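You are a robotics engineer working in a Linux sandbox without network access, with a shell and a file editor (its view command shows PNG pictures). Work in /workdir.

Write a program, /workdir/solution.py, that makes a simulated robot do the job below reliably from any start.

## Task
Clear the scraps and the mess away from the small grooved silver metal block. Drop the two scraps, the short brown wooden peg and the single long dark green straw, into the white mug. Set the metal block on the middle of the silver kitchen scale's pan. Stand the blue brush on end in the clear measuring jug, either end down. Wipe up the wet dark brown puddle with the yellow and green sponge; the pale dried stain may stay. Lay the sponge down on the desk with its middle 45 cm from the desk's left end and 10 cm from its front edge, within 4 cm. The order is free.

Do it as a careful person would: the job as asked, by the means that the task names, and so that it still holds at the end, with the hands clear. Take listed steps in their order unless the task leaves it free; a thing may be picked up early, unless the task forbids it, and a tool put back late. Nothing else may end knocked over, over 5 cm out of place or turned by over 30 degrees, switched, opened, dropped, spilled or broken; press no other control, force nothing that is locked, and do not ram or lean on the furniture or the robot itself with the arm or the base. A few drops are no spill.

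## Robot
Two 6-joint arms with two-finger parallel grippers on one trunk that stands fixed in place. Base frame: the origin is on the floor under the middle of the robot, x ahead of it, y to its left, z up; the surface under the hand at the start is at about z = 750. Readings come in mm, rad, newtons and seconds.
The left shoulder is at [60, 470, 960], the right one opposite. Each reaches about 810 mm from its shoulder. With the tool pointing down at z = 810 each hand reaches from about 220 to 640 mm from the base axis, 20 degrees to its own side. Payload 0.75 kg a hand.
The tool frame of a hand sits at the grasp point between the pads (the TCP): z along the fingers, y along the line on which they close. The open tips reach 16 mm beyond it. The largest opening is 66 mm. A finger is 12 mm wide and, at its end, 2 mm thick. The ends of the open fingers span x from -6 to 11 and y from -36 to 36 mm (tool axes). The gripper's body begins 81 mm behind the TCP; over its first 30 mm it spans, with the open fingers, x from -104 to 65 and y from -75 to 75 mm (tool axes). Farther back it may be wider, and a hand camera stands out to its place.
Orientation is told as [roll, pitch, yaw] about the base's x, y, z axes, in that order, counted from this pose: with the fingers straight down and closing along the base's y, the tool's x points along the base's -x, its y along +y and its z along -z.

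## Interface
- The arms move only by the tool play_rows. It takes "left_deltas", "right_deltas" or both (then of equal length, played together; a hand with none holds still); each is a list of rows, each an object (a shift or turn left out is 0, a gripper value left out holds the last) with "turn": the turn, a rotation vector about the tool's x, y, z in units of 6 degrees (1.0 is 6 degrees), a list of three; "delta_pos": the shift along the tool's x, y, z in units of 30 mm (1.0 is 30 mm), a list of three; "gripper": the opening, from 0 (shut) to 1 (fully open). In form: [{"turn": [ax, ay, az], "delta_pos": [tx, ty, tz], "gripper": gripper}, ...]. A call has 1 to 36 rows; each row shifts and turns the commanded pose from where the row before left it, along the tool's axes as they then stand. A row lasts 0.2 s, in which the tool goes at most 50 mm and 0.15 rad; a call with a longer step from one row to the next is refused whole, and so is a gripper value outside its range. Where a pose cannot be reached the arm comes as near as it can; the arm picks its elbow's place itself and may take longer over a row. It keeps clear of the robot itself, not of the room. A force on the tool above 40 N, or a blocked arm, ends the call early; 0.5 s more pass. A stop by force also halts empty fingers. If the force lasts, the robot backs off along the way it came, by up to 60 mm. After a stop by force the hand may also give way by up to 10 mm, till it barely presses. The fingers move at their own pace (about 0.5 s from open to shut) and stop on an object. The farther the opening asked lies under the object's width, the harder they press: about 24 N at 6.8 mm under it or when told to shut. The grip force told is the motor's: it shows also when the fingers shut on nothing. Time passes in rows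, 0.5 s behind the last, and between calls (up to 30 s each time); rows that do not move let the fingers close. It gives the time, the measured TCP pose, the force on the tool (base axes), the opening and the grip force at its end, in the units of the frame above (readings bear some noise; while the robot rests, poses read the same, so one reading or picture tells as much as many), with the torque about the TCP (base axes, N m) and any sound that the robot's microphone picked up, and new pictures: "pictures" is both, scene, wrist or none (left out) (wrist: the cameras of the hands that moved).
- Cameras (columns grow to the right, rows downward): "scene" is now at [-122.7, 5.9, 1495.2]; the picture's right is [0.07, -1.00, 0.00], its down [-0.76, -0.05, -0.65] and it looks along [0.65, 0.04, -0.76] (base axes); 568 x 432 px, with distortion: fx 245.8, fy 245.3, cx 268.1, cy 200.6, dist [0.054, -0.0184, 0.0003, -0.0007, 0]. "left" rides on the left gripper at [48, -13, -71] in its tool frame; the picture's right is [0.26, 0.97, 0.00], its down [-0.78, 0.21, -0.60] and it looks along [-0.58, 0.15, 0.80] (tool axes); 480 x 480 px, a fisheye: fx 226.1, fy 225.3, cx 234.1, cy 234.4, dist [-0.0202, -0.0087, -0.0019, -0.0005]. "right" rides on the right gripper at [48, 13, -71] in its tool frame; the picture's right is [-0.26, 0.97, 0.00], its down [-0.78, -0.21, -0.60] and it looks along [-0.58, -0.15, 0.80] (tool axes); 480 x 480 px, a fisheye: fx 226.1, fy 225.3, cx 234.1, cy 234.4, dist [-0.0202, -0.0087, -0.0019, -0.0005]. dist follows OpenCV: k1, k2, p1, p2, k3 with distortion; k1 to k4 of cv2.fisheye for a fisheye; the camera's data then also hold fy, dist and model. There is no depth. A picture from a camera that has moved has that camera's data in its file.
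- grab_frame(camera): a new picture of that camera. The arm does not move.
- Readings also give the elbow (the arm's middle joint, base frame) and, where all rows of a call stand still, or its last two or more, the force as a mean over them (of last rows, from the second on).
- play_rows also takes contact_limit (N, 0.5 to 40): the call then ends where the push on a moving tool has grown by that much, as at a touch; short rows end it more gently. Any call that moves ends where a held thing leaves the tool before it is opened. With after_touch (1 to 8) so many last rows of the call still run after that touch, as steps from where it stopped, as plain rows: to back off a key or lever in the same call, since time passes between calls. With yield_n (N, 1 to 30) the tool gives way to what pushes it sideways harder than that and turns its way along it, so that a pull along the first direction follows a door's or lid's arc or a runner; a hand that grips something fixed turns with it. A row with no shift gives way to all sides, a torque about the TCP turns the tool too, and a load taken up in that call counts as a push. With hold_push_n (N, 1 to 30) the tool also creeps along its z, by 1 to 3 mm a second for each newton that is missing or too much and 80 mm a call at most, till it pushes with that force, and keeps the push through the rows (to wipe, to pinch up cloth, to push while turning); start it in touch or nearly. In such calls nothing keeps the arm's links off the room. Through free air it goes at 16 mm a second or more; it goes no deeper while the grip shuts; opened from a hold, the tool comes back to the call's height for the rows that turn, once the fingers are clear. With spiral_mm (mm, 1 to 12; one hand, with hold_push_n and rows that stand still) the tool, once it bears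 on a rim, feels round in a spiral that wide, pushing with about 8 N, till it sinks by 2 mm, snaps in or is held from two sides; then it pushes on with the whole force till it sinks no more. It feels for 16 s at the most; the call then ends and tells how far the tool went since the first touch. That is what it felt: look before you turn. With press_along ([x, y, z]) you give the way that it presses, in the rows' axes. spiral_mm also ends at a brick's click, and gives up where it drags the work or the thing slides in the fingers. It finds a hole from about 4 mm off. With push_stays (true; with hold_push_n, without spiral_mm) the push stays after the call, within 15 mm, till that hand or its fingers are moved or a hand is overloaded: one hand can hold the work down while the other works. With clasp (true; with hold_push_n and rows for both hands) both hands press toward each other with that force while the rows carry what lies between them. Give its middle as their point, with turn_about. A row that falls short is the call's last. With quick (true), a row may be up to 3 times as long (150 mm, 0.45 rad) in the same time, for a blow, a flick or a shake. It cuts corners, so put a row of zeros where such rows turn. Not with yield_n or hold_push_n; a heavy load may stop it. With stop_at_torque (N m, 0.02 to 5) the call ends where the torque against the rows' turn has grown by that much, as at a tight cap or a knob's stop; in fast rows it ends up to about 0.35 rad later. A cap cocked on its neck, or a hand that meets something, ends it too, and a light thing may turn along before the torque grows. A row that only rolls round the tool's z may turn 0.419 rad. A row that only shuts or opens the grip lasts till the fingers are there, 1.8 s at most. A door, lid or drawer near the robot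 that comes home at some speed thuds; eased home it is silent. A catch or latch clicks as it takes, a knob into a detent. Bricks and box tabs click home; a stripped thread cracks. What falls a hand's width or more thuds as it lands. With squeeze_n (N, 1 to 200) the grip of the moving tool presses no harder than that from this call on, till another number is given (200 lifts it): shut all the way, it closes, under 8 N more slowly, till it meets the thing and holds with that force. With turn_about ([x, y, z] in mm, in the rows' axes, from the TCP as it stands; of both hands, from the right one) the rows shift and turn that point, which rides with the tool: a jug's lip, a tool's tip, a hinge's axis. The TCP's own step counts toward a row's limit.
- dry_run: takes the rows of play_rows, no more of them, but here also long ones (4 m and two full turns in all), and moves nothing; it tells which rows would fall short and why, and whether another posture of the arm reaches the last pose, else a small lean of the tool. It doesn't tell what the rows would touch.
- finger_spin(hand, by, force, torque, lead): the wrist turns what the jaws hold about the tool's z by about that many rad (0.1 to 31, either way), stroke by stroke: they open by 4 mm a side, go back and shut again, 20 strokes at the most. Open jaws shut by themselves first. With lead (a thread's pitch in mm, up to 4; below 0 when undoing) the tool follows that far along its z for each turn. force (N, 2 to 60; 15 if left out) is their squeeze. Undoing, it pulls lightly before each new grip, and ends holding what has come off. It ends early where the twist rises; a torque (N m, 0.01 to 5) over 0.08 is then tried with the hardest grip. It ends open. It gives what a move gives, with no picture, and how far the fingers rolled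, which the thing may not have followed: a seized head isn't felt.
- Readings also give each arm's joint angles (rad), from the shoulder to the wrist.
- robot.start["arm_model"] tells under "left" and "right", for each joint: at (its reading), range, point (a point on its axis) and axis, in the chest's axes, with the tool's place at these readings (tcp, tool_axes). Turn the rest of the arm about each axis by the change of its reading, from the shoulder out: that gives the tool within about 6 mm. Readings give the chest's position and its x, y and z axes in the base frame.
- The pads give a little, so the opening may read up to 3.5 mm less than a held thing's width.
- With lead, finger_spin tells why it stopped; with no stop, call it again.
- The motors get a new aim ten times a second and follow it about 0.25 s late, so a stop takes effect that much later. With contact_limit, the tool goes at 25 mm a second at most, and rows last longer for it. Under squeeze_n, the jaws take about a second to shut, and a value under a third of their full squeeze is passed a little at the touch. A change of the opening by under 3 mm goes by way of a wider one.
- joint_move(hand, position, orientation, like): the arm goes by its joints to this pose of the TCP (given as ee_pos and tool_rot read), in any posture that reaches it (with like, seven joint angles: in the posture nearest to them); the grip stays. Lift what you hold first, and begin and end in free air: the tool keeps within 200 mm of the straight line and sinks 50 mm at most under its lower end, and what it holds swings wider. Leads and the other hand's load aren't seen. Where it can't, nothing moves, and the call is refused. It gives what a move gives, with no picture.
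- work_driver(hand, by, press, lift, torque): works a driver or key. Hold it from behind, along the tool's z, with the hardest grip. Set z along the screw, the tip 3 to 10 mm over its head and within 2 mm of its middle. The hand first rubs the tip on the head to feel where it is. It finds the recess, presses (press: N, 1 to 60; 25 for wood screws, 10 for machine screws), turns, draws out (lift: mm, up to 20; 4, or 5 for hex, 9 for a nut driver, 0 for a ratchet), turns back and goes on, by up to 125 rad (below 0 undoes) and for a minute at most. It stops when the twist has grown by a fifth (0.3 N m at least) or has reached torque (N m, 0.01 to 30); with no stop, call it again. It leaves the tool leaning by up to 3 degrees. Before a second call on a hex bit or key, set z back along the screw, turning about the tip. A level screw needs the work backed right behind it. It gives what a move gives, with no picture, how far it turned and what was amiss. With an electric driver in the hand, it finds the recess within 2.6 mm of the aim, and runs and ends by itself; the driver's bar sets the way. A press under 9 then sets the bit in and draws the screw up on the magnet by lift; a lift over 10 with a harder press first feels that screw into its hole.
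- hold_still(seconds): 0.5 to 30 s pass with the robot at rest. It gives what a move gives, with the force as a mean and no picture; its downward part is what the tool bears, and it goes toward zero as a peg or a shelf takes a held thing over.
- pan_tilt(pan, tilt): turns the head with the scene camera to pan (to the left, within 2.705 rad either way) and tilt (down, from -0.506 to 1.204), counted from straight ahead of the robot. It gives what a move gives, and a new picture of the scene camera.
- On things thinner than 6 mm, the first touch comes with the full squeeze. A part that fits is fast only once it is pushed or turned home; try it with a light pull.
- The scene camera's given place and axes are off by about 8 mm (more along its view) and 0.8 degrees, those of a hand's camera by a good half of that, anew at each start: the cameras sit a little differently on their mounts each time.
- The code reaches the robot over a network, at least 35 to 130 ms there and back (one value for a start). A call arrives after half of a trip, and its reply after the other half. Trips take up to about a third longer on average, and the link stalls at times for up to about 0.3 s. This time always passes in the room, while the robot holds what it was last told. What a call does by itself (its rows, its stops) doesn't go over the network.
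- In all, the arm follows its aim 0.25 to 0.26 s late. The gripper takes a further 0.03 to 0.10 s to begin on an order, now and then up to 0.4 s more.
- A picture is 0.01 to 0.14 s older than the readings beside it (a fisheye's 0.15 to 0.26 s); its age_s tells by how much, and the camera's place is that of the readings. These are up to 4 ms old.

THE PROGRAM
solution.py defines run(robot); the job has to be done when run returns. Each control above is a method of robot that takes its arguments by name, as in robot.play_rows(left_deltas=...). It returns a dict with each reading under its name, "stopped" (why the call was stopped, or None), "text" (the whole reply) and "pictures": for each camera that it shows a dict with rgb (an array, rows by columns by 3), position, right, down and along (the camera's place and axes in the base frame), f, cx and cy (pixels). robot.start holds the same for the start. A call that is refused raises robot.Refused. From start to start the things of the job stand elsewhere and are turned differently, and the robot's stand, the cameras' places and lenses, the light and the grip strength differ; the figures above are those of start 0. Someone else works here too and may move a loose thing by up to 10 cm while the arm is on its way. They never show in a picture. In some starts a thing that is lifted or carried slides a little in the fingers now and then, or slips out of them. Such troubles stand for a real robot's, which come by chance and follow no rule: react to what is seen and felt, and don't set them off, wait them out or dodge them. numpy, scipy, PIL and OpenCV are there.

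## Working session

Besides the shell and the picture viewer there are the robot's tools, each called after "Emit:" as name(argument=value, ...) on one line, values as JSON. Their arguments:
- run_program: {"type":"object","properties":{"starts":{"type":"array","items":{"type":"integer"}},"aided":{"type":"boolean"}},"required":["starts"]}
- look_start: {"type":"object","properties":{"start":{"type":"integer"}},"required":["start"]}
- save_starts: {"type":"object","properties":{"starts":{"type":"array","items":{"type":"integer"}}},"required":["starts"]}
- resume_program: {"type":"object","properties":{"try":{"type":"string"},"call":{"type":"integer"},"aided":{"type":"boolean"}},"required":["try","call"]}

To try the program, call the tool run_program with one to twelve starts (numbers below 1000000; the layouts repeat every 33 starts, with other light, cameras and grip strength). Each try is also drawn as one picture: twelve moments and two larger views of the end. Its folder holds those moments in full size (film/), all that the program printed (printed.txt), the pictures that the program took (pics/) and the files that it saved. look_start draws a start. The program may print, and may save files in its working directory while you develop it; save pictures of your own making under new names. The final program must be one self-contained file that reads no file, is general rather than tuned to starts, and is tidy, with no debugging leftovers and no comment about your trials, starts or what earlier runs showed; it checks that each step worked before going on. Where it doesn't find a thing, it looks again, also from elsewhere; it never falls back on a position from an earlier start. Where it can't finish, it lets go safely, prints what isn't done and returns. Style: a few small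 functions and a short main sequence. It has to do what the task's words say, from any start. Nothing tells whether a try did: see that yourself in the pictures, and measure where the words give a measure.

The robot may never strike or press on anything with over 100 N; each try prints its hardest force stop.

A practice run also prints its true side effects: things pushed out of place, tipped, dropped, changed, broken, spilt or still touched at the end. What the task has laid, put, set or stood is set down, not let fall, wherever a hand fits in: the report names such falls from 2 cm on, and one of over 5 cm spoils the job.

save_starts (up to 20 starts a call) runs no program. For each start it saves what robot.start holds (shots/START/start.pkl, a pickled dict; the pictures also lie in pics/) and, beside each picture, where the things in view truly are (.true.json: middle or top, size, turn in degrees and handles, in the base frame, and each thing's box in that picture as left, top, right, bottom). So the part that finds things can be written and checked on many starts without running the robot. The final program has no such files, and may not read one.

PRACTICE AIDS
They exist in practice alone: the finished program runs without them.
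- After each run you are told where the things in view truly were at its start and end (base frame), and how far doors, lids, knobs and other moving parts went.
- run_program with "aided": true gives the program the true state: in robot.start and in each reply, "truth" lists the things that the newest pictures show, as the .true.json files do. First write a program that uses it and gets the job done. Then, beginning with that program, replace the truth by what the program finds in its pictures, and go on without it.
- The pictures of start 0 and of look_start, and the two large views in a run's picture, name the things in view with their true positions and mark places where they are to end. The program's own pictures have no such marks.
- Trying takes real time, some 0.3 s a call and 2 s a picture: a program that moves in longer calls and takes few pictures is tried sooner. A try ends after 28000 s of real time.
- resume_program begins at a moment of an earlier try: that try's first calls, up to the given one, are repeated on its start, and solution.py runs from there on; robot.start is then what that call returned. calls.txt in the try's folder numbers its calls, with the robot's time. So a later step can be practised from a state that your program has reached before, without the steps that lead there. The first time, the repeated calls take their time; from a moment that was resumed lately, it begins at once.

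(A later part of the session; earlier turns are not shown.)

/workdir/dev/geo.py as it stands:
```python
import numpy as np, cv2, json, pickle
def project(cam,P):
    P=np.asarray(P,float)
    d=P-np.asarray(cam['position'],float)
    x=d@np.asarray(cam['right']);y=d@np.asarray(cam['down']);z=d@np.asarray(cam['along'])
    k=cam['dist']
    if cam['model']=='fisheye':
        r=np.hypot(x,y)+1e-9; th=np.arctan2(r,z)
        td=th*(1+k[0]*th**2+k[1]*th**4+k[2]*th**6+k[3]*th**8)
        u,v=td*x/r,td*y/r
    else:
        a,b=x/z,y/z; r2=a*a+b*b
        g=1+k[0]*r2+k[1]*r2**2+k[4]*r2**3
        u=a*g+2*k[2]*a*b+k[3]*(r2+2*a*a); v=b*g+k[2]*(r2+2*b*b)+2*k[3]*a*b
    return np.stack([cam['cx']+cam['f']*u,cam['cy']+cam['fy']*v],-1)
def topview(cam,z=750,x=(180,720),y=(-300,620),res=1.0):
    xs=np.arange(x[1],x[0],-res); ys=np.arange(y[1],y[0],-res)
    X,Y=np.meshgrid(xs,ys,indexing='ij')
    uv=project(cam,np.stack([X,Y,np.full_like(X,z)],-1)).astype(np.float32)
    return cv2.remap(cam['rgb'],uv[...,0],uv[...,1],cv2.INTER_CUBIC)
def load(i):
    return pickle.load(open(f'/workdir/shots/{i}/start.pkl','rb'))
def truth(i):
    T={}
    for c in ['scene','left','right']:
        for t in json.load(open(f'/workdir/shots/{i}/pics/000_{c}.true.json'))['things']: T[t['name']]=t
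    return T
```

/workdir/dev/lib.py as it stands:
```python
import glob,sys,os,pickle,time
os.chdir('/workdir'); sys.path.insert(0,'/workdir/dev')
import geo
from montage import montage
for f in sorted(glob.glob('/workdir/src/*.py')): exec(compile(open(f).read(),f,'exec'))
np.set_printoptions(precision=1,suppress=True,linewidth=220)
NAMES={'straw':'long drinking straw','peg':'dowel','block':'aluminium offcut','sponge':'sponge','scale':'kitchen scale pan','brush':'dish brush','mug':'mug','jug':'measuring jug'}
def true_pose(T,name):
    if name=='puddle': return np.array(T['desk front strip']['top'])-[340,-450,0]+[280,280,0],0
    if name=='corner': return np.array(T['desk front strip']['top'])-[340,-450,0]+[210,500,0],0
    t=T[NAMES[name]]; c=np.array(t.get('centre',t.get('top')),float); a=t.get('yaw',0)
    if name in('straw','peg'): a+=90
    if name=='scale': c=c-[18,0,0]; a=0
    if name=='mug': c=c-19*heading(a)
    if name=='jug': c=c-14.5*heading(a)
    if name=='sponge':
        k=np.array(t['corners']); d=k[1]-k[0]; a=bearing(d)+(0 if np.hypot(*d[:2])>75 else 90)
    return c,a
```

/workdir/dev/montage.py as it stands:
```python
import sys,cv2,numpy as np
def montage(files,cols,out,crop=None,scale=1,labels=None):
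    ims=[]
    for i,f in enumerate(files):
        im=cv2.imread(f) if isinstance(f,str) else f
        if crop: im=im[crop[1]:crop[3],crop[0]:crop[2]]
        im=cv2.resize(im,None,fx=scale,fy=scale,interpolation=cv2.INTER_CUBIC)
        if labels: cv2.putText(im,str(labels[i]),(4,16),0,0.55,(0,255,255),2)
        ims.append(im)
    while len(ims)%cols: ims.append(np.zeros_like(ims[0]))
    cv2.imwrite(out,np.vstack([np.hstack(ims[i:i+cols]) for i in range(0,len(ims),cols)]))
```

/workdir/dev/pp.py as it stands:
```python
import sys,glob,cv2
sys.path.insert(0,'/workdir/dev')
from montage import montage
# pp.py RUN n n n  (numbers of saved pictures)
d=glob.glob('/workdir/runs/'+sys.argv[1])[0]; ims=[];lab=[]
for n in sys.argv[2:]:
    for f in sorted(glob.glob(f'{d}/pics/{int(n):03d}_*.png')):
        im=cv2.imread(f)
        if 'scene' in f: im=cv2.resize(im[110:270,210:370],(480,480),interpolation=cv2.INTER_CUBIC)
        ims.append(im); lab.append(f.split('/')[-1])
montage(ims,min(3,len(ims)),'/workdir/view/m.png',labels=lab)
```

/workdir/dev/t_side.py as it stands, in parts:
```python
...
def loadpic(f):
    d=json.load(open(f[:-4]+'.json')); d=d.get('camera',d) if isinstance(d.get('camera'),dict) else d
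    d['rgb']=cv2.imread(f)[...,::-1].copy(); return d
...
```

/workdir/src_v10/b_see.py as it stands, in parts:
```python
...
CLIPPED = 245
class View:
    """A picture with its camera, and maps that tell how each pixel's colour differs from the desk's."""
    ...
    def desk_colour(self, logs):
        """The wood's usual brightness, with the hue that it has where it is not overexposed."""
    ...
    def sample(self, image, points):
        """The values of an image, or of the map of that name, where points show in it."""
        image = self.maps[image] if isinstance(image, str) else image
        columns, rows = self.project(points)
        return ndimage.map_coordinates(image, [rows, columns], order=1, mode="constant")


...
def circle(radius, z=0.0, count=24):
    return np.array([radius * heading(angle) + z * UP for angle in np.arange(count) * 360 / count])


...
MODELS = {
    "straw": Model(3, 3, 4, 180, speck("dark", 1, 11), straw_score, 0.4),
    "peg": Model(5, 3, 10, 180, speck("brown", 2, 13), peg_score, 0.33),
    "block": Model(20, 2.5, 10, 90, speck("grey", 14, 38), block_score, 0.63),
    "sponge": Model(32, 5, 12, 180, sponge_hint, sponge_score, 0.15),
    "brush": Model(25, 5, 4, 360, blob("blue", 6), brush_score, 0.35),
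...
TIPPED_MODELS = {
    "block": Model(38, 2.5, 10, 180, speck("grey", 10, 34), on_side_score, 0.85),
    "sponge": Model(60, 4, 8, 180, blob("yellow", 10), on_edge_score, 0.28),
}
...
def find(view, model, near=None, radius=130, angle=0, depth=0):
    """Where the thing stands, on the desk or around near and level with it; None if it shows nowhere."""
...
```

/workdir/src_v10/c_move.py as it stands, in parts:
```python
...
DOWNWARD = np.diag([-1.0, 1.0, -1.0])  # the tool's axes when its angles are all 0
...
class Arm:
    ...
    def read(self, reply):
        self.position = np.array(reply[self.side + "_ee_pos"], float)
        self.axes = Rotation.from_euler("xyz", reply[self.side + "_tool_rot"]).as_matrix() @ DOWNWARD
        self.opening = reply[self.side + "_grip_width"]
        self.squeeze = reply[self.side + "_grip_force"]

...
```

View /workdir/runs/050_start990/film.png

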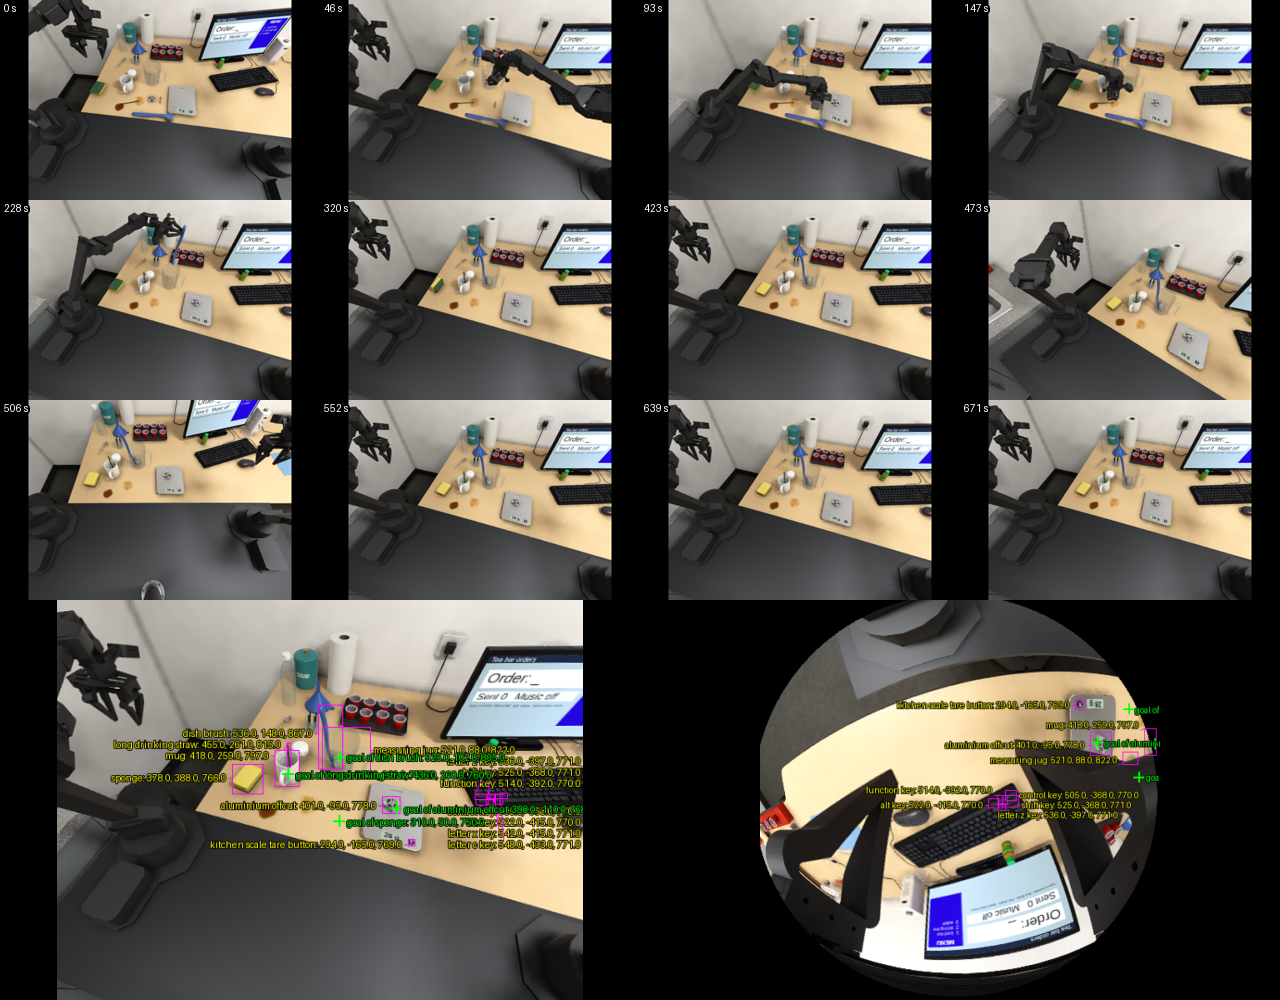

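```bash
cd /workdir; cat src/b_see.py
```

```text
# ---------------------------------------------------------------- seeing

CLIPPED = 245


class View:
    """A picture with its camera, and maps that tell how each pixel's colour differs from the desk's."""

    def __init__(self, picture):
        self.camera = picture
        self.position = np.array(picture["position"], float)
        self.axes = np.array([picture[axis] for axis in ("right", "down", "along")], float)
        self.close = picture["model"] == "fisheye"
        logs = np.log(picture["rgb"].astype(np.float32) + 10)
        red, green, blue = np.moveaxis(logs - self.desk_colour(logs), -1, 0)
        clipped = (picture["rgb"] > CLIPPED) & (picture["rgb"][..., 2:] < 225)
        red, green = (np.where(clipped[..., i], np.maximum(part, blue), part) for i, part in enumerate((red, green)))
        cool, light, leafy = blue - red, (red + green + blue) / 3, green - (red + blue) / 2
        lit = ramp(light, -1.1, -0.7)
        self.maps = {
            "light": light,
            "cool": cool,
            "wood": ramp(cool, 0.4, 0.1) * ramp(leafy, 0.25, 0.15) * lit,
            "grey": ramp(cool, 0.05, 0.45) * ramp(cool, 1.0, 0.8) * ramp(leafy, 0.25, 0.15) * lit,
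            "green": ramp(green - red, 0.2, 0.8) * ramp(leafy, 0.05, 0.2),
            "blue": ramp(cool, 0.55, 1.15) * ramp(leafy, 0.15, 0.05) * ramp(blue, -1.0, -0.6),
            "yellow": ramp(leafy, 0.12, 0.28) * ramp(green - red, -0.04, 0.04) * ramp(red, -0.6, -0.4),
            "wet": (ramp(red - green, 0.2, 0.4) * ramp(cool, -0.2, -0.5)
                    * ramp(light, -0.3, -0.5) * ramp(red, -1.35, -1.05)),
            "haze": ramp(cool, 0.01, 0.12) * ramp(cool, 0.32, 0.24) * lit,
            "bare": ramp(cool, 0.35, 0.25) * ramp(abs(light), 0.6, 0.45),
            "dark": ramp(red, 0, -1.6),
            "brown": 0.2 - light,
            "tan": ramp(cool, -0.05, -0.3) * ramp(light, 0.05, -0.2),
            "shine": ramp(blue, -0.6, 0.5),
        }

    def desk_colour(self, logs):
        """The wood's usual brightness, with the hue that it has where it is not overexposed."""
        points = grid(np.arange(270, 650, 8), np.arange(-300, 450, 8), [DESK])
        colours = np.stack([self.sample(logs[..., i], points) for i in range(3)], -1)
        colours = colours[colours[:, 0] > np.percentile(colours[:, 0], 97) - 0.6]
        warmth = colours[:, 0] - colours[:, 2]
        wood = colours[abs(warmth - np.percentile(warmth, 75)) < 0.12]
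        plain = wood[wood[:, 0] <= max(np.log(CLIPPED + 10), np.percentile(wood[:, 0], 15))]
        return (np.median(plain - plain[:, 2:], 0) + np.median(wood[:, 2])).astype(np.float32)

    def told_in(self, origin, axes):
        """The same view, with the camera's place told in another frame."""
        view = copy(self)
        view.position, view.axes = (self.position - origin) @ axes, self.axes @ axes
        return view

    def project(self, points):
        """The pixel columns and rows of points."""
        x, y, z = np.moveaxis((points - self.position) @ self.axes.T, -1, 0).astype(np.float32)
        k = [float(value) for value in self.camera["dist"]]
        radius = np.hypot(x, y) + 1e-6
        if self.close:
            angle = np.arctan2(radius, z)
            a2 = np.minimum(angle, 1.4) ** 2
            scale = angle * (1 + a2 * (k[0] + a2 * (k[1] + a2 * (k[2] + a2 * k[3])))) / radius
        else:
            z = np.maximum(z, 1)
            a2 = np.minimum(radius / z, 1.6) ** 2
            scale = (1 + a2 * (k[0] + a2 * (k[1] + a2 * k[4]))) / z
        return self.camera["cx"] + self.camera["f"] * scale * x, self.camera["cy"] + self.camera["fy"] * scale * y

    def sample(self, image, points):
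        """The values of an image, or of the map of that name, where points show in it."""
        image = self.maps[image] if isinstance(image, str) else image
        columns, rows = self.project(points)
        return ndimage.map_coordinates(image, [rows, columns], order=1, mode="constant")


Found = namedtuple("Found", "at angle score")
Model = namedtuple("Model", "height step turn period hint score least")


def circle(radius, z=0.0, count=24):
    return np.array([radius * heading(angle) + z * UP for angle in np.arange(count) * 360 / count])


def outline(length, width, margins, corner=8.0, count=5):
    """Points along a rectangle's four sides, so far outside it as each of the margins tells."""
    along, across = (np.linspace(corner - size / 2, size / 2 - corner, count) for size in (length, width))
    margins = np.array(margins, float)
    return np.vstack([grid(along, side * (width / 2 + margins), [0]) for side in (1, -1)]
                     + [grid(side * (length / 2 + margins), across, [0]) for side in (1, -1)])


def blob(cue, radius):
    """A quick hint for where a thing may be: much of the cue in a disc."""
    return lambda probe: probe(cue, np.vstack([circle(radius, count=8), circle(radius / 2, count=5)])).mean(-1)


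def speck(cue, inner, outer):
    """A quick hint for where a small thing may be: more of the cue in a disc than in most of a ring around."""
    return lambda probe: blob(cue, inner)(probe) - np.sort(probe(cue, circle(outer, count=12)), -1)[:, 8]


def edge_contrast(probe, cue, length, width, corner):
    margins = np.array([1.0, 3.0, 6.0])
    return (probe(cue, outline(length, width, -margins, corner)).mean(-1)
            - probe(cue, outline(length, width, margins, corner)).mean(-1))


def ridge(probe, cue, length, width, count):
    """How well a rod of that size stands out, along all its length and no farther."""
    def relief(along, across=0):
        middle = sum(probe(cue, grid(along, [across + y], [0])) for y in (-width / 3, 0, width / 3)) / 3
        flanks = (probe(cue, grid(along, [across + y], [0])) for y in (-width / 2 - 5, width / 2 + 5))
        return middle - np.maximum(*flanks)
    body = np.sort(relief(np.linspace(2 - length / 2, length / 2 - 2, count)), -1)
    strength = np.maximum((body.mean(-1) + body[:, count // 4]) / 2, 1e-3)
    beyond = [np.maximum(relief(side * (length / 2 + np.array([3, 7, 14])), across), 0).mean(-1)
              for side in (1, -1) for across in (-5, 0, 5)]
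    return np.sqrt(strength) * ramp(np.max(beyond, 0) / strength, 0.7, 0)


def straw_score(probe):
    beside = probe("dark", grid(np.linspace(-55, 55, 6), [-12, 12], [0])).mean(-1)
    return ridge(probe, "dark", 123, 5, 20) * ramp(beside, 0.6, 0.3)


def peg_score(probe):
    """A short brown rod; unlike a shadow at a thing's foot, it has the bare desk's hue on both sides."""
    rod = grid([-16, -8, 0, 8, 16], [-2, 0, 2], [0])
    brown = ramp(probe("cool", rod).mean(-1), 0.1, -0.1) * ramp(probe("dark", rod).mean(-1), 0.8, 0.3)
    desk = probe("wood", outline(49, 9, [10], 0, 4)).mean(-1)
    tint = np.maximum(*(abs(probe("cool", grid([-20, -7, 7, 20], [y], [0])).mean(-1)) for y in (-13, 13)))
    return ridge(probe, "brown", 49, 8, 12) * brown * ramp(desk, 0.6, 0.85) * (1 - 0.4 * ramp(tint, 0.05, 0.13))


def close_peg_score(probe):
    """From close by, the peg's own hue shows."""
    return ridge(probe, "tan", 49, 8, 12)


def fourfold(*points):
    return np.vstack([np.array([(x, y, 0) for x, y in points]) @ turn_about_z(angle).T for angle in (0, 90, 180, 270)])


METAL = fourfold((6, 6), (10, 10), (14, 14), (17, 17), (17.3, 11), (11, 17.3), (3.5, 3.5))
GROOVES = fourfold((10, 0), (12, 4), (12, -4), (15, 0))


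def groove_score(probe):
    """The block's cut face: a bright cross with arrow heads, and dark grooves between its arms."""
    return probe("shine", METAL).mean(-1) - probe("shine", GROOVES).mean(-1)


def block_score(probe):
    pattern = groove_score(probe)
    grey = probe("grey", METAL).mean(-1) - probe("grey", outline(38, 38, [12], -4, 4)).mean(-1)
    return np.minimum(pattern + 0.1, 2 * grey) + 0.3 * (pattern + grey)


def on_side_score(probe):
    """The block's narrow side: two bright grey pads with a darker groove between them, on the bare desk."""
    pads = [grid(side * np.array([8, 12, 16]), [-6, 0, 6], [0]) for side in (1, -1)]
    contrast = sum(np.minimum(*(probe(cue, pad).mean(-1) for pad in pads))
                   - probe(cue, outline(38, 20, [2, 5], 2, 3)).mean(-1) for cue in ("grey", "shine"))
    groove = probe("light", np.vstack(pads)).mean(-1) - probe("light", grid([-3, 0, 3], [-6, 0, 6], [0])).mean(-1)
    return contrast * ramp(groove, -0.1, 0.2) * ramp(probe("grey", circle(40, -19, 12)).mean(-1), 0.5, 0.2)


def sponge_score(probe):
    """Green side up or, failing that, yellow side up."""
    return np.maximum(edge_contrast(probe, "green", 90, 60, 9),
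                      edge_contrast(probe, "yellow", 90, 60, 9) * ramp(blob("yellow", 25)(probe), 0.5, 0.8))


def on_edge_score(probe):
    """The sponge's long edge: yellow, with a green strip along one side."""
    def layers(side):
        along = np.linspace(-36, 36, 7)
        return np.minimum(probe("yellow", grid(along, side * np.array([-13, -5, 4]), [0])).mean(-1),
                          probe("green", grid(along, side * np.array([11, 14]), [0])).mean(-1))
    return np.maximum(layers(1), layers(-1)) - 0.5 * probe("yellow", grid([-52, 52], [-4, 4], [0])).mean(-1)


def sponge_hint(probe):
    return blob("green", 25)(probe) + blob("yellow", 25)(probe)


def scale_score(probe):
    return edge_contrast(probe, "grey", 220, 170, 18) * ramp(blob("grey", 70)(probe), 0, 0.5)


def brush_contrast(probe, inside, outside):
    """The origin is the middle of the brush; its head lies toward +x, and higher than the handle's end."""
    def blue(points):
        heights = np.interp(points[:, 0], [-125, -65, 20, 100], [-10, -7, 2, 11])
        return probe("blue", np.c_[points[:, :2], heights]).mean(-1)
    return blue(inside) - blue(outside)


def handle_score(probe):
    along = [-105, -85, -65, -45, -25]
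    return brush_contrast(probe, np.vstack([grid(along, [-8, -4, 4, 8]), grid([-123, -120, -116], [-3, 3])]),
                          np.vstack([grid(along, [-17, -13, 13, 17]), grid([-127, -131, -138], [-3, 3])]))


def brush_score(probe):
    neck = brush_contrast(probe, grid([10, 40, 70], [-3, 3]), grid([10, 40, 65], [-16, 16]))
    disc, around = circle(15, count=10), circle(28, count=10)[np.arange(-3, 4)]
    head = brush_contrast(probe, disc + [102, 0, 0], around + [102, 0, 0])
    return (handle_score(probe) + neck + head) / 3


def mug_score(probe):
    """The rim: a white ring that is brighter than the inner wall, on a white body."""
    white = probe("grey", np.vstack([circle(36, count=12), circle(24, -45, 8), circle(24, -85, 8)])).mean(-1)
    inward = np.clip(probe("light", circle(37)) - probe("light", circle(30)), -0.2, 0.25).mean(-1)
    outward = np.clip(probe("shine", circle(37)) - probe("shine", circle(43)), -0.3, 0.3).mean(-1)
    return (inward + outward) * white ** 2


def ring_score(probe):
    """The mug's white rim, from close by."""
    rim, around = np.vstack([circle(38), circle(36)]), np.vstack([circle(40), circle(43)])
    return (probe("grey", rim) - probe("grey", around)).mean(-1)


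def rim_score(probe):
    """The mug from right above: the rim around a dark bottom."""
    return ring_score(probe) * ramp(probe("dark", circle(15, -85, 8)).mean(-1), 0.2, 0.6)


def jug_score(probe):
    """The outline of the clear cone, inside which the desk looks a little grey."""
    def contrast(inner, outer):
        return (probe("haze", inner, facing=True) - probe("haze", outer, facing=True)).mean(-1)

    def flank(side, margins):
        return np.array([(0, side * (47 + 0.09 * z + margin), z) for z in np.linspace(5, 110, 8) for margin in margins])

    def foot(margins):
        return np.array([(48 + margin) * heading(angle) for angle in np.linspace(120, 240, 7) for margin in margins])
    parts = np.array([contrast(flank(side, [-3, -7]), flank(side, [3, 7])) for side in (1, -1)]
                     + [contrast(foot([-4, -9]), foot([4, 9]))])
    return (2 * parts.mean(0) + parts.min(0)) / 3 * ramp(blob("haze", 35)(probe), 0.2, 0.6)


def mouth_score(probe):
    """The jug's rim from above, as far as the hand leaves it in view: its wall veils the desk a little."""
    rings = [circle(58 + margin, count=40) for margin in (-6, -2.5, 2.5, 6)]
    veil = [probe("cool", ring) - probe("light", ring) for ring in rings]
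    in_view = np.min([probe("bare", ring) for ring in rings], 0)
    return (in_view * np.clip((np.minimum(*veil[:2]) - np.maximum(*veil[2:])) / 0.05, -1, 1)).mean(-1)


def head_score(probe):
    """The blue disc of the brush's head, as the hand sees it along the handle, with the bristles toward +x."""
    def tint(margin):
        arc = circle(1, count=16)[4:13] * [10 + margin, 22 + margin, 0] - [8, 0, 0]
        return ramp(probe("cool", arc), 0.2, 0.9).mean(-1)
    return (tint(-5) + tint(-2) - tint(2) - tint(6)) / 2


def standing_score(probe):
    """The brush as it leans toward +x from the origin, more or less; the jug's wall pales its lower half."""
    def leaning(slope):
        lower, upper = np.split(np.linspace([0, 0, 35], [160 * slope, 0, 195], 16), 2)
        return np.sqrt(ramp(probe("cool", lower), 0.4, 0.8).mean(-1) * probe("blue", upper).mean(-1))
    return np.max([leaning(slope) for slope in (0.15, 0.35, 0.55)], 0)


def corner_score(probe):
    """The desk's front edge and its left end, from the corner where they meet."""
    def edges(margins):
        return grid(margins, np.linspace(-30, -520, 24), [0]), grid(np.linspace(30, 400, 18), np.negative(margins), [0])
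    contrasts = np.array([(probe("wood", inner) - probe("wood", outer)).mean(-1)
                          for inner, outer in zip(edges([2, 6, 12]), edges([-2, -6, -12]))])
    return (contrasts.mean(0) + contrasts.min(0)) / 2


def corner_hint(probe):
    return (probe("wood", grid([15], [-100, -200, -300], [0])) - probe("wood", grid([-15], [-100, -200, -300], [0]))
            + probe("wood", grid([80, 160, 240], [-25], [0])) - probe("wood", grid([80, 160, 240], [25], [0]))).mean(-1)


def tips_score(probe):
    """The open fingers' dark tips, in the tool's frame: their inner edges and the edges that slope away."""
    margins = np.array([0.4, 1.0, 2.0])

    def edges(side, margins):
        sloping = grid(margins, [36, 39, 42], [0])
        sloping[:, 0] += 9 - 0.32 * (sloping[:, 1] - 33)
        return [points * [1, side, 1] for points in (grid([1, 3, 5], 33 - margins, [0]), sloping)]
    contrasts = np.array([(probe("dark", inner) - probe("dark", outer)).mean(-1) for side in (1, -1)
                          for inner, outer in zip(edges(side, -margins), edges(side, margins))])
    return (contrasts.mean(0) + contrasts.min(0)) / 2


MODELS = {
    "straw": Model(3, 3, 4, 180, speck("dark", 1, 11), straw_score, 0.4),
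    "peg": Model(5, 3, 10, 180, speck("brown", 2, 13), peg_score, 0.33),
    "block": Model(20, 2.5, 10, 90, speck("grey", 14, 38), block_score, 0.63),
    "sponge": Model(32, 5, 12, 180, sponge_hint, sponge_score, 0.15),
    "brush": Model(25, 5, 4, 360, blob("blue", 6), brush_score, 0.35),
    "scale": Model(18, 6, 6, 180, blob("grey", 75), scale_score, 0.2),
    "mug": Model(RIM, 3, 0, 0, blob("grey", 36), mug_score, 0.06),
    "jug": Model(0, 4, 0, 0, blob("haze", 35), jug_score, 0.2),
    "desk's corner": Model(0, 6, 2, 24, corner_hint, corner_score, 0.3),
}
TIPPED_MODELS = {
    "block": Model(38, 2.5, 10, 180, speck("grey", 10, 34), on_side_score, 0.85),
    "sponge": Model(60, 4, 8, 180, blob("yellow", 10), on_edge_score, 0.28),
}
CLOSE_MODELS = {
    **MODELS,
    "peg": Model(5, 3, 10, 180, speck("tan", 2, 13), close_peg_score, 0.62),
    "block": MODELS["block"]._replace(least=0.8),
    "sponge": MODELS["sponge"]._replace(least=0.35),
    "tipped block": TIPPED_MODELS["block"]._replace(least=0.3),
}
BLOCK_ON_PAN = Model(20, 2.5, 10, 90, None, groove_score, 0.2)
BRUSH_HANDLE = Model(25, 4, 5, 60, None, handle_score, 0.35)
BRUSH_HEAD = Model(0, 3, 0, 0, None, head_score, 0.25)
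JUG_FROM_ABOVE = Model(145, 3, 0, 0, None, mouth_score, 0.25)
BRUSH_IN_JUG = Model(0, 6, 12, 360, None, standing_score, 0.3)
MUG_FROM_ABOVE = Model(RIM, 2.5, 0, 0, None, rim_score, 0.25)
MUG_FROM_CLOSE = Model(RIM, 2, 0, 0, None, ring_score, 0.2)
OPEN_TIPS = Model(0, 1, 0, 0, None, tips_score, 0.4)


def rate(view, score, poses):
    """A score at each pose (x, y, z, angle); it probes the view's maps at points of the thing's own frame."""
    def probe(cue, points, facing=False):
        away = poses[:, :2] - view.position[:2]
        angle = (np.arctan2(away[:, 1], away[:, 0]) if facing else np.radians(poses[:, 3]))[:, None]
        x, y, z = np.asarray(points, float).T
        turned = np.broadcast_arrays(x * np.cos(angle) - y * np.sin(angle), x * np.sin(angle) + y * np.cos(angle), z)
        return view.sample(cue, poses[:, None, :3] + np.stack(turned, -1))
    return score(probe)


def refine(view, model, pose, depth):
    """Climbs to the best pose near the given one; depth is the first step along the line of sight."""
    steps = np.arange(-2, 3)
    for shrink in (1, 0.6, 0.35, 0.2, 0.1):
        sight = (pose[:3] - view.position) / (pose[2] - view.position[2])
        shifts = steps * model.step / 2
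        moves = shrink * grid(shifts, shifts, [0], np.unique(steps * model.turn / 3), np.unique(steps * depth))
        poses = pose + moves[:, :4] + np.outer(moves[:, 4], [*sight, 0])
        scores = rate(view, model.score, poses)
        pose = poses[scores.argmax()]
    return Found(pose[:3] - model.height * UP, pose[3], scores.max())


def find(view, model, near=None, radius=130, angle=0, depth=0):
    """Where the thing stands, on the desk or around near and level with it; None if it shows nowhere."""
    area = WORK_AREA if near is None else [(near[i] - radius, near[i] + radius) for i in (0, 1)]
    level = DESK if near is None else near[2]
    places = grid(*(np.arange(*span, model.step) for span in area), [level + model.height], [angle])
    turns = np.arange(-model.period / 2, model.period / 2, model.turn) if model.period else [0]
    if model.hint:
        places = places[np.argsort(-rate(view, model.hint, places))[:30000 // len(turns)]]
    poses = np.vstack([places + [0, 0, 0, turn] for turn in turns])
    scores = rate(view, model.score, poses)
    best = []
    for _ in range(3):
        pose = poses[scores.argmax()]
        best.append(refine(view, model, pose, depth))
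        scores[np.hypot(*(poses[:, :2] - pose[:2]).T) < 20] = -1
    found = max(best, key=lambda candidate: candidate.score)
    return found if found.score >= model.least else None


def wet_places(view):
    """The points of the desk, 3 mm apart, that lie in wet patches larger than a drop."""
    xs, ys = np.arange(WORK_AREA[0][0], 620, 3), np.arange(*WORK_AREA[1], 3)
    places = grid(xs, ys, [DESK])
    patches = ndimage.label(view.sample("wet", places).reshape(len(xs), len(ys)) > 0.5)[0].ravel()
    return places[(patches > 0) & (np.bincount(patches)[patches] >= 8)]
```

```bash
cd /workdir; python dev/pp.py 050_start990 176 180 216 229 234 239; cat dev/t_side.py | head -20
```

```text
exec(open('/workdir/dev/lib.py').read())
import json
def loadpic(f):
    d=json.load(open(f[:-4]+'.json')); d=d.get('camera',d) if isinstance(d.get('camera'),dict) else d
    d['rgb']=cv2.imread(f)[...,::-1].copy(); return d
if __name__=='__main__':
    for n in ('050_left','055_left','062_left','070_left','074_left'):
        try:
            v=View(loadpic(f'runs/040_start1003/pics/{n}.png')); print(n,v.position,find(v,MODELS['block']._replace(least=0)))
        except Exception as e: print(n,repr(e))
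```

View /workdir/view/m.png

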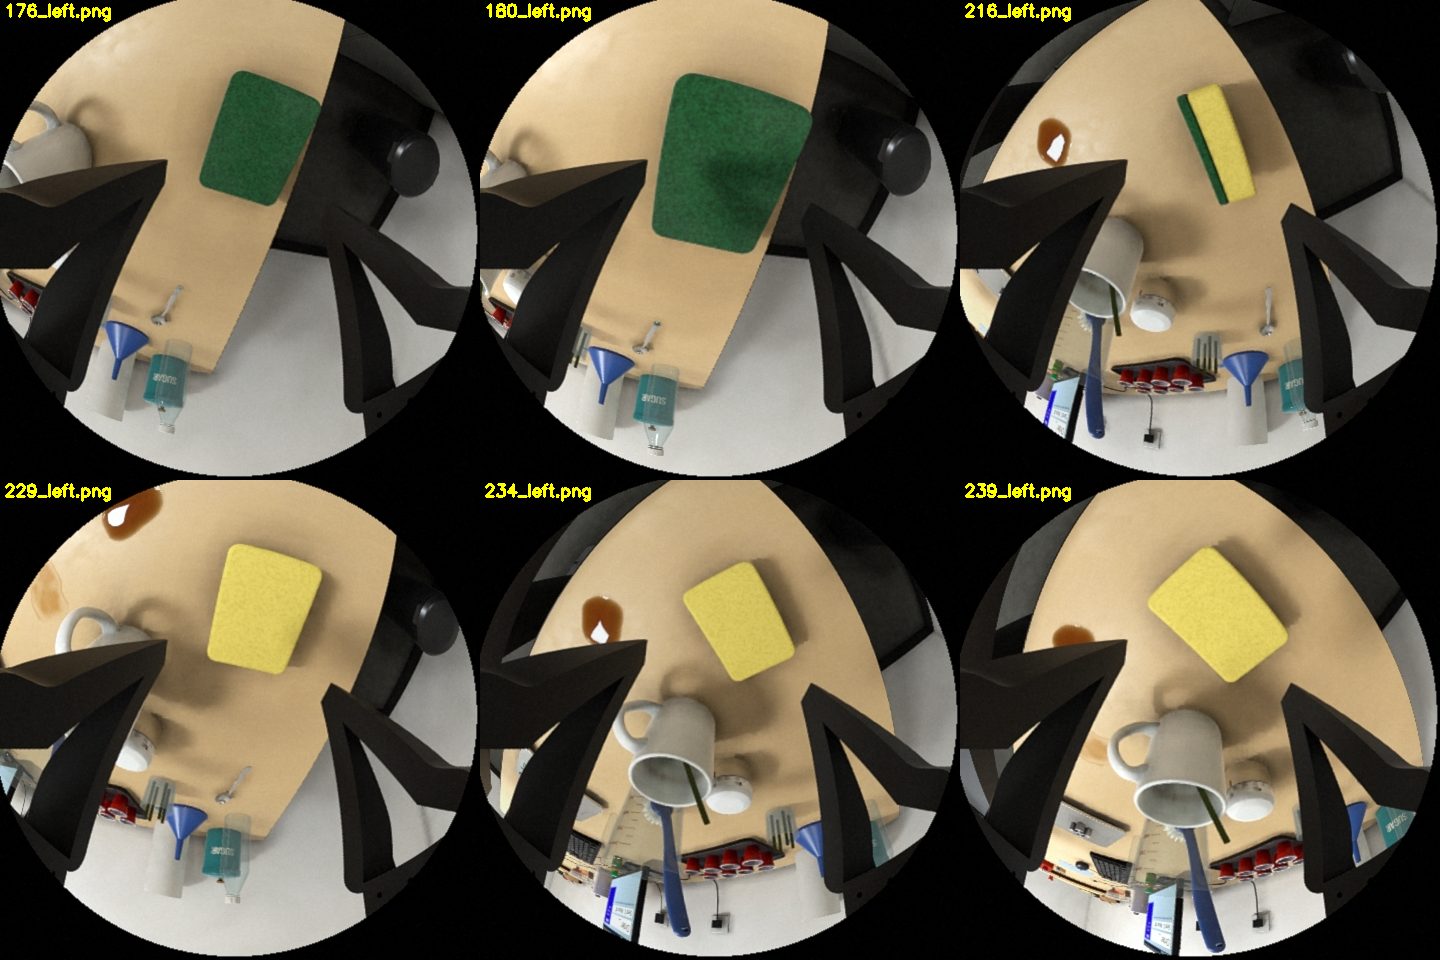

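```bash
cd /workdir; cat > dev/t_yel.py <<'EOF'
exec(open('/workdir/dev/t_side.py').read().split("if __name__")[0])
np.set_printoptions(precision=1,suppress=True)
d='runs/050_start990/pics/'
for f in sorted(glob.glob(d+'*.png')):
    n=int(f.split('/')[-1][:3])
    if n<214 or n>300: continue
    v=View(loadpic(f))
    a=find(v,MODELS['sponge']._replace(least=-9)); b=find(v,TIPPED_MODELS['sponge']._replace(least=-9))
    print(f[-13:],v.position,'flat',a.at,round(a.angle),round(a.score,2),'edge',b.at,round(b.angle),round(b.score,2),'yel',round(float(v.sample('yellow',np.array([378,388,782.])+circle(15)).mean()),2))
EOF
python dev/t_yel.py
```

```text
214_scene.png [-129.7   23.8 1490.4] flat [389.  409.6 750. ] -9 0.11 edge [376.2 429.8 750. ] -11 0.43 yel 0.0
/216_left.png [344.9 451.8 983.7] flat [374.4 473.8 750. ] 81 0.24 edge [391.  443.8 750. ] -11 0.69 yel 0.0
225_scene.png [-129.7   23.8 1490.4] flat [368.4 381.1 750. ] -13 0.17 edge [ 639.5 -333.1  750. ] -72 0.06 yel 0.65
/229_left.png [314.8 378.  941.8] flat [377.2 392.8 750. ] -9 0.22 edge [377. 389. 750.] -102 0.0 yel 0.65
232_scene.png [-129.7   23.8 1490.4] flat [369.4 380.2 750. ] -10 0.15 edge [ 640.3 -332.8  750. ] -74 0.07 yel 0.65
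/234_left.png [336.  406.9 975.8] flat [379.1 395.9 750. ] -8 0.25 edge [ 668.5 -326.6  750. ] 26 0.0 yel 0.68
/239_left.png [348.8 413.3 951.6] flat [380.5 397.5 750. ] -6 0.18 edge [ 645.3 -280.2  750. ] 24 0.0 yel 0.63
242_scene.png [-129.7   23.8 1490.4] flat [367.8 378.8 750. ] -8 0.15 edge [ 640.3 -332.8  750. ] -74 0.07 yel 0.66
/244_left.png [335.9 406.  976.8] flat [382.9 394.6 750. ] -13 0.28 edge [ 677.1 -339.   750. ] 79 0.01 yel 0.68
246_scene.png [-134.3   49.7 1500.6] flat [369.4 381.  750. ] -10 0.15 edge [ 640. -326.  750.] -63 0.0 yel 0.66
247_scene.png [-135.4    0.  1480.2] flat [366.  379.6 750. ] -10 0.16 edge [317. 357. 750.] -102 0.0 yel 0.65
/250_left.png [346.2 412.6 951.4] flat [379.6 395.5 750. ] -16 0.19 edge [ 645.1 -279.3  750. ] -60 0.01 yel 0.66
253_scene.png [-129.7   23.9 1490.4] flat [368.8 379.1 750. ] -9 0.14 edge [ 653.8 -330.   750. ] -84 0.06 yel 0.65
/255_left.png [333.3 408.7 976.7] flat [380. 395. 750.] -8 0.23 edge [ 676.3 -336.8  750. ] -63 0.0 yel 0.68
257_scene.png [-134.4   49.7 1500.4] flat [369.1 382.5 750. ] -11 0.14 edge [365. 365. 750.] -102 0.0 yel 0.65
258_scene.png [-135.4   -0.1 1480.2] flat [367.4 380.9 750. ] -8 0.16 edge [329. 365. 750.] -102 0.0 yel 0.65
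/262_left.png [343.9 413.9 952.3] flat [382.  399.2 750. ] -11 0.19 edge [ 633.3 -261.4  750. ] -69 0.0 yel 0.65
265_scene.png [-129.8   23.7 1490.2] flat [367.8 376.9 750. ] -10 0.14 edge [321. 369. 750.] -102 0.0 yel 0.65
/267_left.png [334.8 407.5 975.5] flat [386.  394.4 750. ] -12 0.23 edge [ 673.9 -331.2  750. ] 79 0.0 yel 0.67
269_scene.png [-134.4   49.7 1500.4] flat [368.9 385.  750. ] -10 0.14 edge [ 637.2 -332.5  750. ] 81 0.0 yel 0.65
270_scene.png [-135.4    0.  1480.3] flat [366.4 379.8 750. ] -10 0.16 edge [317. 357. 750.] -102 0.0 yel 0.64
/273_left.png [348.3 411.5 950.5] flat [380.  396.8 750. ] -14 0.18 edge [ 646.6 -259.1  750. ] -60 0.01 yel 0.63
276_scene.png [-129.9   23.8 1490.1] flat [367.8 381.1 750. ] -11 0.14 edge [ 662.8 -332.8  750. ] 71 0.09 yel 0.66
/278_left.png [334.1 408.9 978.6] flat [383.8 395.5 750. ] -8 0.25 edge [ 654.7 -288.9  750. ] 25 0.0 yel 0.67
280_scene.png [-134.4   49.8 1500.4] flat [369.1 382.5 750. ] -7 0.13 edge [ 638.3 -329.1  750. ] 75 0.0 yel 0.65
281_scene.png [-135.4   -0.1 1480.2] flat [367.1 379.6 750. ] -9 0.17 edge [357. 349. 750.] -102 0.0 yel 0.65
/285_left.png [345.7 414.7 952.9] flat [387.5 397.5 750. ] -10 0.17 edge [ 630.7 -276.2  750. ] 24 0.01 yel 0.64
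288_scene.png [-129.7   23.8 1490.4] flat [368.8 379.1 750. ] -11 0.15 edge [ 651.7 -337.1  750. ] -81 0.06 yel 0.65
/290_left.png [334.2 407.7 976.1] flat [387.8 395.2 750. ] -15 0.23 edge [ 632.  -269.3  750. ] -72 0.0 yel 0.65
292_scene.png [-134.4   49.8 1500.6] flat [368.4 382.5 750. ] -13 0.14 edge [365. 357. 750.] -102 0.0 yel 0.64
293_scene.png [-135.2    0.  1480.4] flat [366.6 374.8 750. ] -8 0.16 edge [361. 357. 750.] -102 0.0 yel 0.66
/296_left.png [345.8 407.7 951.4] flat [387.8 393.2 750. ] -12 0.19 edge [ 633.  -283.3  750. ] 24 0.01 yel 0.65
299_scene.png [-129.8   23.8 1490.3] flat [368.5 382.2 750. ] -11 0.16 edge [ 663.2 -333.5  750. ] -90 0.08 yel 0.65
```

```bash
cd /workdir; cat > dev/t_yel2.py <<'EOF'
exec(open('/workdir/dev/t_side.py').read().split("if __name__")[0])
np.set_printoptions(precision=2,suppress=True,linewidth=200)
def parts(v):
    picture=v.camera
    logs = np.log(picture["rgb"].astype(np.float32) + 10)
    red, green, blue = np.moveaxis(logs - v.desk_colour(logs), -1, 0)
    clipped = (picture["rgb"] > CLIPPED) & (picture["rgb"][..., 2:] < 225)
    red, green = (np.where(clipped[..., i], np.maximum(part, blue), part) for i, part in enumerate((red, green)))
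    return dict(leafy=green-(red+blue)/2, gr=green-red, red=red, cool=blue-red)
def rep(f,pts):
    v=View(loadpic(f)); P=parts(v)
    print(f[5:], {k:np.percentile(v.sample(m,pts),[10,50,90]) for k,m in P.items()}, np.median([v.sample(v.camera['rgb'][...,i].astype(float),pts) for i in range(3)],1))
if __name__=='__main__':
    for n in ('225_scene','229_left','234_left'): rep(f'runs/050_start990/pics/{n}.png',np.array([378,388,782.])+np.vstack([circle(15),circle(8)]))
    print('desk')
    for n in ('225_scene','229_left','234_left'): rep(f'runs/050_start990/pics/{n}.png',np.array([378,388,750.])+circle(75))
EOF
python dev/t_yel2.py; ls shots | wc -l; grep -l "yellow" dev/*.py; ls runs | wc -l
```

```text
050_start990/pics/225_scene.png {'leafy': array([0.22, 0.22, 0.23]), 'gr': array([0.04, 0.05, 0.06]), 'red': array([0.04, 0.05, 0.06]), 'cool': array([-0.36, -0.35, -0.34])} [222.7  197.52  94.56]
050_start990/pics/229_left.png {'leafy': array([0.22, 0.22, 0.23]), 'gr': array([0.06, 0.07, 0.07]), 'red': array([0.13, 0.15, 0.16]), 'cool': array([-0.34, -0.31, -0.29])} [222.82 204.38  99.26]
050_start990/pics/234_left.png {'leafy': array([0.22, 0.23, 0.24]), 'gr': array([0.03, 0.04, 0.04]), 'red': array([0.1 , 0.11, 0.13]), 'cool': array([-0.41, -0.39, -0.36])} [212.94 195.5   95.13]
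desk
050_start990/pics/225_scene.png {'leafy': array([-0.  ,  0.  ,  0.01]), 'gr': array([-0.03, -0.02, -0.02]), 'red': array([-0.33, -0.12, -0.08]), 'cool': array([-0.09, -0.05, -0.04])} [186.36 153.02 108.73]
050_start990/pics/229_left.png {'leafy': array([-0.  ,  0.  ,  0.01]), 'gr': array([-0.02, -0.01,  0.01]), 'red': array([-0.31, -0.12,  0.09]), 'cool': array([-0.06, -0.03,  0.03])} [167.54 140.65  99.78]
050_start990/pics/234_left.png {'leafy': array([-0.  ,  0.01,  0.02]), 'gr': array([-0.05, -0.03,  0.01]), 'red': array([-0.45, -0.07,  0.09]), 'cool': array([-0.15, -0.09, -0.01])} [175.61 148.68  98.26]
73
dev/sol.py
dev/t_edge.py
dev/t_edge2.py
dev/t_peg3.py
dev/t_share.py
dev/t_yel.py
101
```

```bash
cd /workdir; cat > dev/t_touch.py <<'EOF'
import glob,pickle,numpy as np,re,json
exec(open('/workdir/dev/lib.py').read())
np.set_printoptions(precision=1,suppress=True,linewidth=200)
for d in sorted(glob.glob('runs/03[3-9]_*')):
    try: notes=open(d+'/notes.txt').read().split('\n'); LOG=pickle.load(open(d+'/log.pkl','rb'))
    except Exception as e: continue
    for i,l in enumerate(notes):
        if 'touch' in l and 'wfind sponge' in notes[i-1]:
            n=int(l.split()[0][1:]); r=LOG[n][2]
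            z=float(re.search(r'\[(.*?)\]',notes[i-1]).group(1).split()[2]); xy=re.search(r'\[(.*?)\]',notes[i-1]).group(1).split()[:2]
            ax=Rotation.from_euler("xyz", r["left_tool_rot"]).as_matrix() @ DOWNWARD
            tips=np.array(r['left_ee_pos'])+np.array([[2.5,33,16],[2.5,-33,16]])@ax.T
            k=n
            while LOG[k][1].get('hold_push_n'): k-=1
            nxt=[x for x in notes[i+1:i+5] if 'PICKED' in x or 'PRINT' in x][:1]
            print(d[5:],xy,'z seen',z,'low tip',tips[tips[:,2].argmin()],'diff',round(tips[:,2].min()-z,1),'calls',n-k,'sank',round(LOG[k][2]['left_ee_pos'][2]-r['left_ee_pos'][2],1),nxt[0][:42] if nxt else '')
EOF
python dev/t_touch.py; for r in 050_start1019 047_start1018 050_start1021 050_start1022 050_start1005; do echo $r; python - <<EOF
import re
L=[l.split() for l in open('runs/$r/calls.txt')]
t=[float(l[1]) for l in L if l[0].isdigit()]; k=[l[3] for l in L if l[0].isdigit()]
print(' '.join(('G' if k[i]=='grab_frame' else 'S' if k[i]=='pan_tilt' else f'{t[i]-t[i-1]:.1f}') for i in range(135,min(len(t),235))))
EOF
done
```

```text
037_start136 ['370.2', '457.8'] z seen 753.2 low tip [402.2 496.7 754.7] diff 1.5 calls 4 sank 25.6 #40 PICKED sponge left w 40.5 6.5 offset [
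037_start136 ['337.4', '423.7'] z seen 749.1 low tip [331.  378.2 751.3] diff 2.2 calls 5 sank 24.8 #113 PICKED sponge left w 40.7 7.3 offset 
037_start136 ['351.8', '374.5'] z seen 751.2 low tip [372.7 395.1 772.7] diff 21.5 calls 2 sank 14.3 
037_start136 ['330.8', '423.6'] z seen 754.6 low tip [288.7 440.3 757.8] diff 3.2 calls 6 sank 28.3 #210 PICKED sponge left w 42.1 6.3 offset 
037_start136 ['346.1', '385.'] z seen 746.1 low tip [365.  343.8 752. ] diff 5.9 calls 4 sank 20.6 PRINT #276 the fingers missed the sponge
037_start136 ['333.', '408.8'] z seen 745.8 low tip [324.6 457.9 754.9] diff 9.1 calls 5 sank 25.2 #316 PICKED sponge left w 39.9 6.1 offset 
037_start136 ['381.3', '409.4'] z seen 750.4 low tip [413.7 448.8 757.4] diff 7.0 calls 4 sank 19.4 #384 PICKED sponge left w 36.7 6.4 offset 
037_start138 ['290.4', '423.'] z seen 746.7 low tip [337.3 435.8 752.8] diff 6.1 calls 4 sank 22.2 #38 PICKED sponge left w 39.5 6.4 offset [
037_start138 ['325.3', '379.7'] z seen 744.5 low tip [336.2 425.3 752.9] diff 8.4 calls 4 sank 19.8 #102 PICKED sponge left w 41.7 6.7 offset 
037_start138 ['321.', '403.4'] z seen 747.0 low tip [336.5 449.  752.6] diff 5.6 calls 4 sank 21.8 #166 PICKED sponge left w 42.3 5.7 offset 
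037_start138 ['299.7', '399.6'] z seen 746.8 low tip [288.5 352.7 752.2] diff 5.4 calls 5 sank 22.1 #232 PICKED sponge left w 35.0 8.0 offset 
037_start138 ['340.9', '398.6'] z seen 745.9 low tip [353.4 445.1 752.8] diff 6.9 calls 4 sank 20.8 #297 PICKED sponge left w 40.6 5.7 offset 
037_start138 ['302.6', '386.8'] z seen 745.3 low tip [285.1 342.  752.1] diff 6.8 calls 4 sank 20.8 #361 PICKED sponge left w 39.8 6.6 offset 
038_start145 ['424.1', '389.7'] z seen 749.1 low tip [404.5 431.1 747.1] diff -2.0 calls 6 sank 38.8 #203 PICKED sponge left w 37.6 6.1 offset 
038_start146 ['320.9', '451.'] z seen 752.1 low tip [364.2 470.7 745.6] diff -6.5 calls 6 sank 34.8 PRINT #216 the fingers missed the sponge
038_start149 ['381.7', '461.5'] z seen 751.7 low tip [392.6 508.3 740.2] diff -11.5 calls 6 sank 38.3 #172 PICKED sponge left w 40.7 6.6 offset 
038_start150 ['295.', '420.'] z seen 749.7 low tip [320.9 463.5 754.8] diff 5.1 calls 5 sank 22.4 #183 PICKED sponge left w 39.6 6.4 offset 
038_start153 ['430.1', '469.2'] z seen 748.0 low tip [476.  475.6 753.4] diff 5.4 calls 3 sank 21.8 #206 PICKED sponge left w 42.6 6.5 offset 
038_start153 ['406.6', '462.3'] z seen 748.7 low tip [454.4 469.  753.3] diff 4.6 calls 4 sank 21.3 #274 PICKED sponge left w 42.9 6.1 offset 
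038_start155 ['353.9', '465.9'] z seen 749.8 low tip [332.5 423.4 752.2] diff 2.4 calls 5 sank 31.3 #201 PICKED sponge left w 39.9 6.6 offset 
039_start146 ['335.6', '462.7'] z seen 752.2 low tip [378.1 485.7 745.8] diff -6.4 calls 5 sank 33.1 PRINT #48 the fingers missed the sponge
039_start146 ['353.4', '473.2'] z seen 750.2 low tip [392.8 499.8 745.8] diff -4.4 calls 5 sank 31.1 #95 PICKED sponge left w 40.9 6.2 offset [
050_start1019
1.4 1.4 2.5 2.6 1.4 2.9 0.8 4.8 S 7.3 2.4 0.7 1.0 G 2.0 1.5 G 1.9 1.6 1.1 2.6 2.5 2.6 2.5 2.6 2.6 1.1 0.8 0.7 0.8 0.7 0.8 0.7 0.8 0.7 0.8 0.8 0.7 0.8 2.5 2.6 0.9 0.8 6.1 1.6 1.4 2.5 S 7.7 G 2.6 2.7 2.4 0.8 1.0 G 1.9 1.6 G 2.0 1.5 1.2 2.5 2.6 2.6 2.5 2.6 2.5 2.6 2.5 1.2 0.7 0.8 0.8 0.7 0.8 0.7 0.9 0.7 0.8 0.8 0.7 1.0 2.6 2.5 2.6 2.5 1.0 0.7 3.6 1.9 2.1 1.6 1.2 2.5 2.6 7.7 7.8 2.6 3.0
047_start1018
0.8 1.0 2.4 1.6 0.8 0.8 0.7 1.4 2.6 6.8 1.2 3.4 1.0 S G 1.1 1.0 1.4 S 1.7 1.2 2.6 2.5 1.4 2.8 0.9 4.8 S 6.9 2.8 0.8 1.0 G 1.8 1.7 G 1.8 1.6 1.2 2.6 2.6 2.6 2.6 1.2 1.0 0.7 0.8 0.8 0.8 0.8 0.8 0.9 0.8 0.8 0.8 1.0 2.5 2.6 2.6 1.0 1.0 3.2 2.9 2.4 2.4 1.2 2.5 2.6 2.6 7.8 7.8 2.6 3.3 3.4 S 3.7 1.0 2.6 2.6 2.5 0.8 0.8 0.8 0.8 0.8 1.4 1.4 2.0 1.4 1.8 5.4 1.6 2.8 4.4 S 6.3 5.2 1.2 G 1.7
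050_start1021
1.0 G 1.1 1.6 G 1.6 0.9 1.0 2.8 1.6 0.9 0.8 0.8 1.4 2.6 7.4 1.5 3.7 0.9 1.2 S G 1.1 1.1 1.2 S 1.7 1.5 2.6 2.6 2.3 3.0 1.3 5.5 S 7.1 2.8 0.8 1.1 G 1.9 1.6 G 2.0 1.6 1.2 2.7 2.6 2.6 2.6 1.2 1.1 0.8 0.8 0.9 0.8 0.8 0.9 0.8 0.8 0.8 0.9 0.8 2.6 2.6 2.7 1.1 1.0 0.8 3.3 2.4 2.2 2.5 1.2 2.6 2.7 2.6 7.8 7.9 2.6 2.2 2.5 S 1.1 1.7 1.0 2.7 2.6 0.8 0.9 0.8 0.8 0.8 1.5 1.6 2.0 1.6 G 1.9 G
050_start1022
1.4 2.9 0.9 4.7 S 7.2 2.3 0.8 1.0 G 2.0 1.6 G 1.9 1.6 1.0 2.6 2.5 2.6 2.8 2.6 2.5 2.6 1.1 0.9 0.8 0.7 0.8 0.8 0.7 0.8 0.8 0.7 0.8 0.7 0.8 2.5 2.6 2.6 1.0 0.8 4.1 2.6 4.9 2.8 1.1 2.6 2.6 7.8 7.7 7.8 7.7 6.4 3.8 2.4 S 1.7 0.9 3.7 1.1 2.6 2.5 0.8 0.7 0.8 0.8 0.7 1.4 1.4 1.5 0.8 G 1.9 G 1.8 G 1.8 G 2.5 3.5 S
050_start1005
1.6 4.1 S 7.5 4.0 0.7 1.0 G 1.1 1.6 G 1.5 0.8 1.0 2.6 2.6 0.8 0.8 0.8 0.8 1.3 2.5 7.5 1.2 3.3 0.8 1.2 S G 0.9 1.0 1.2 S 1.5 1.6 2.6 2.6 1.8 3.0 5.2 S 7.5 2.6 0.8 1.0 G 1.9 1.7 G 1.9 1.6 1.0 2.6 2.6 2.6 2.6 2.6 1.2 0.8 0.8 0.8 0.8 0.7 0.8 0.8 0.9 0.8 0.8 0.8 0.8 2.6 2.7 1.0 0.8 5.2 2.4 1.8 2.4 1.2 2.6 2.6 7.8 7.8 2.6 1.8 3.0 S 1.7 1.0 2.6 2.6 0.8 0.7 0.8 0.8 0.8 0.8 1.4 1.2 1.8
```

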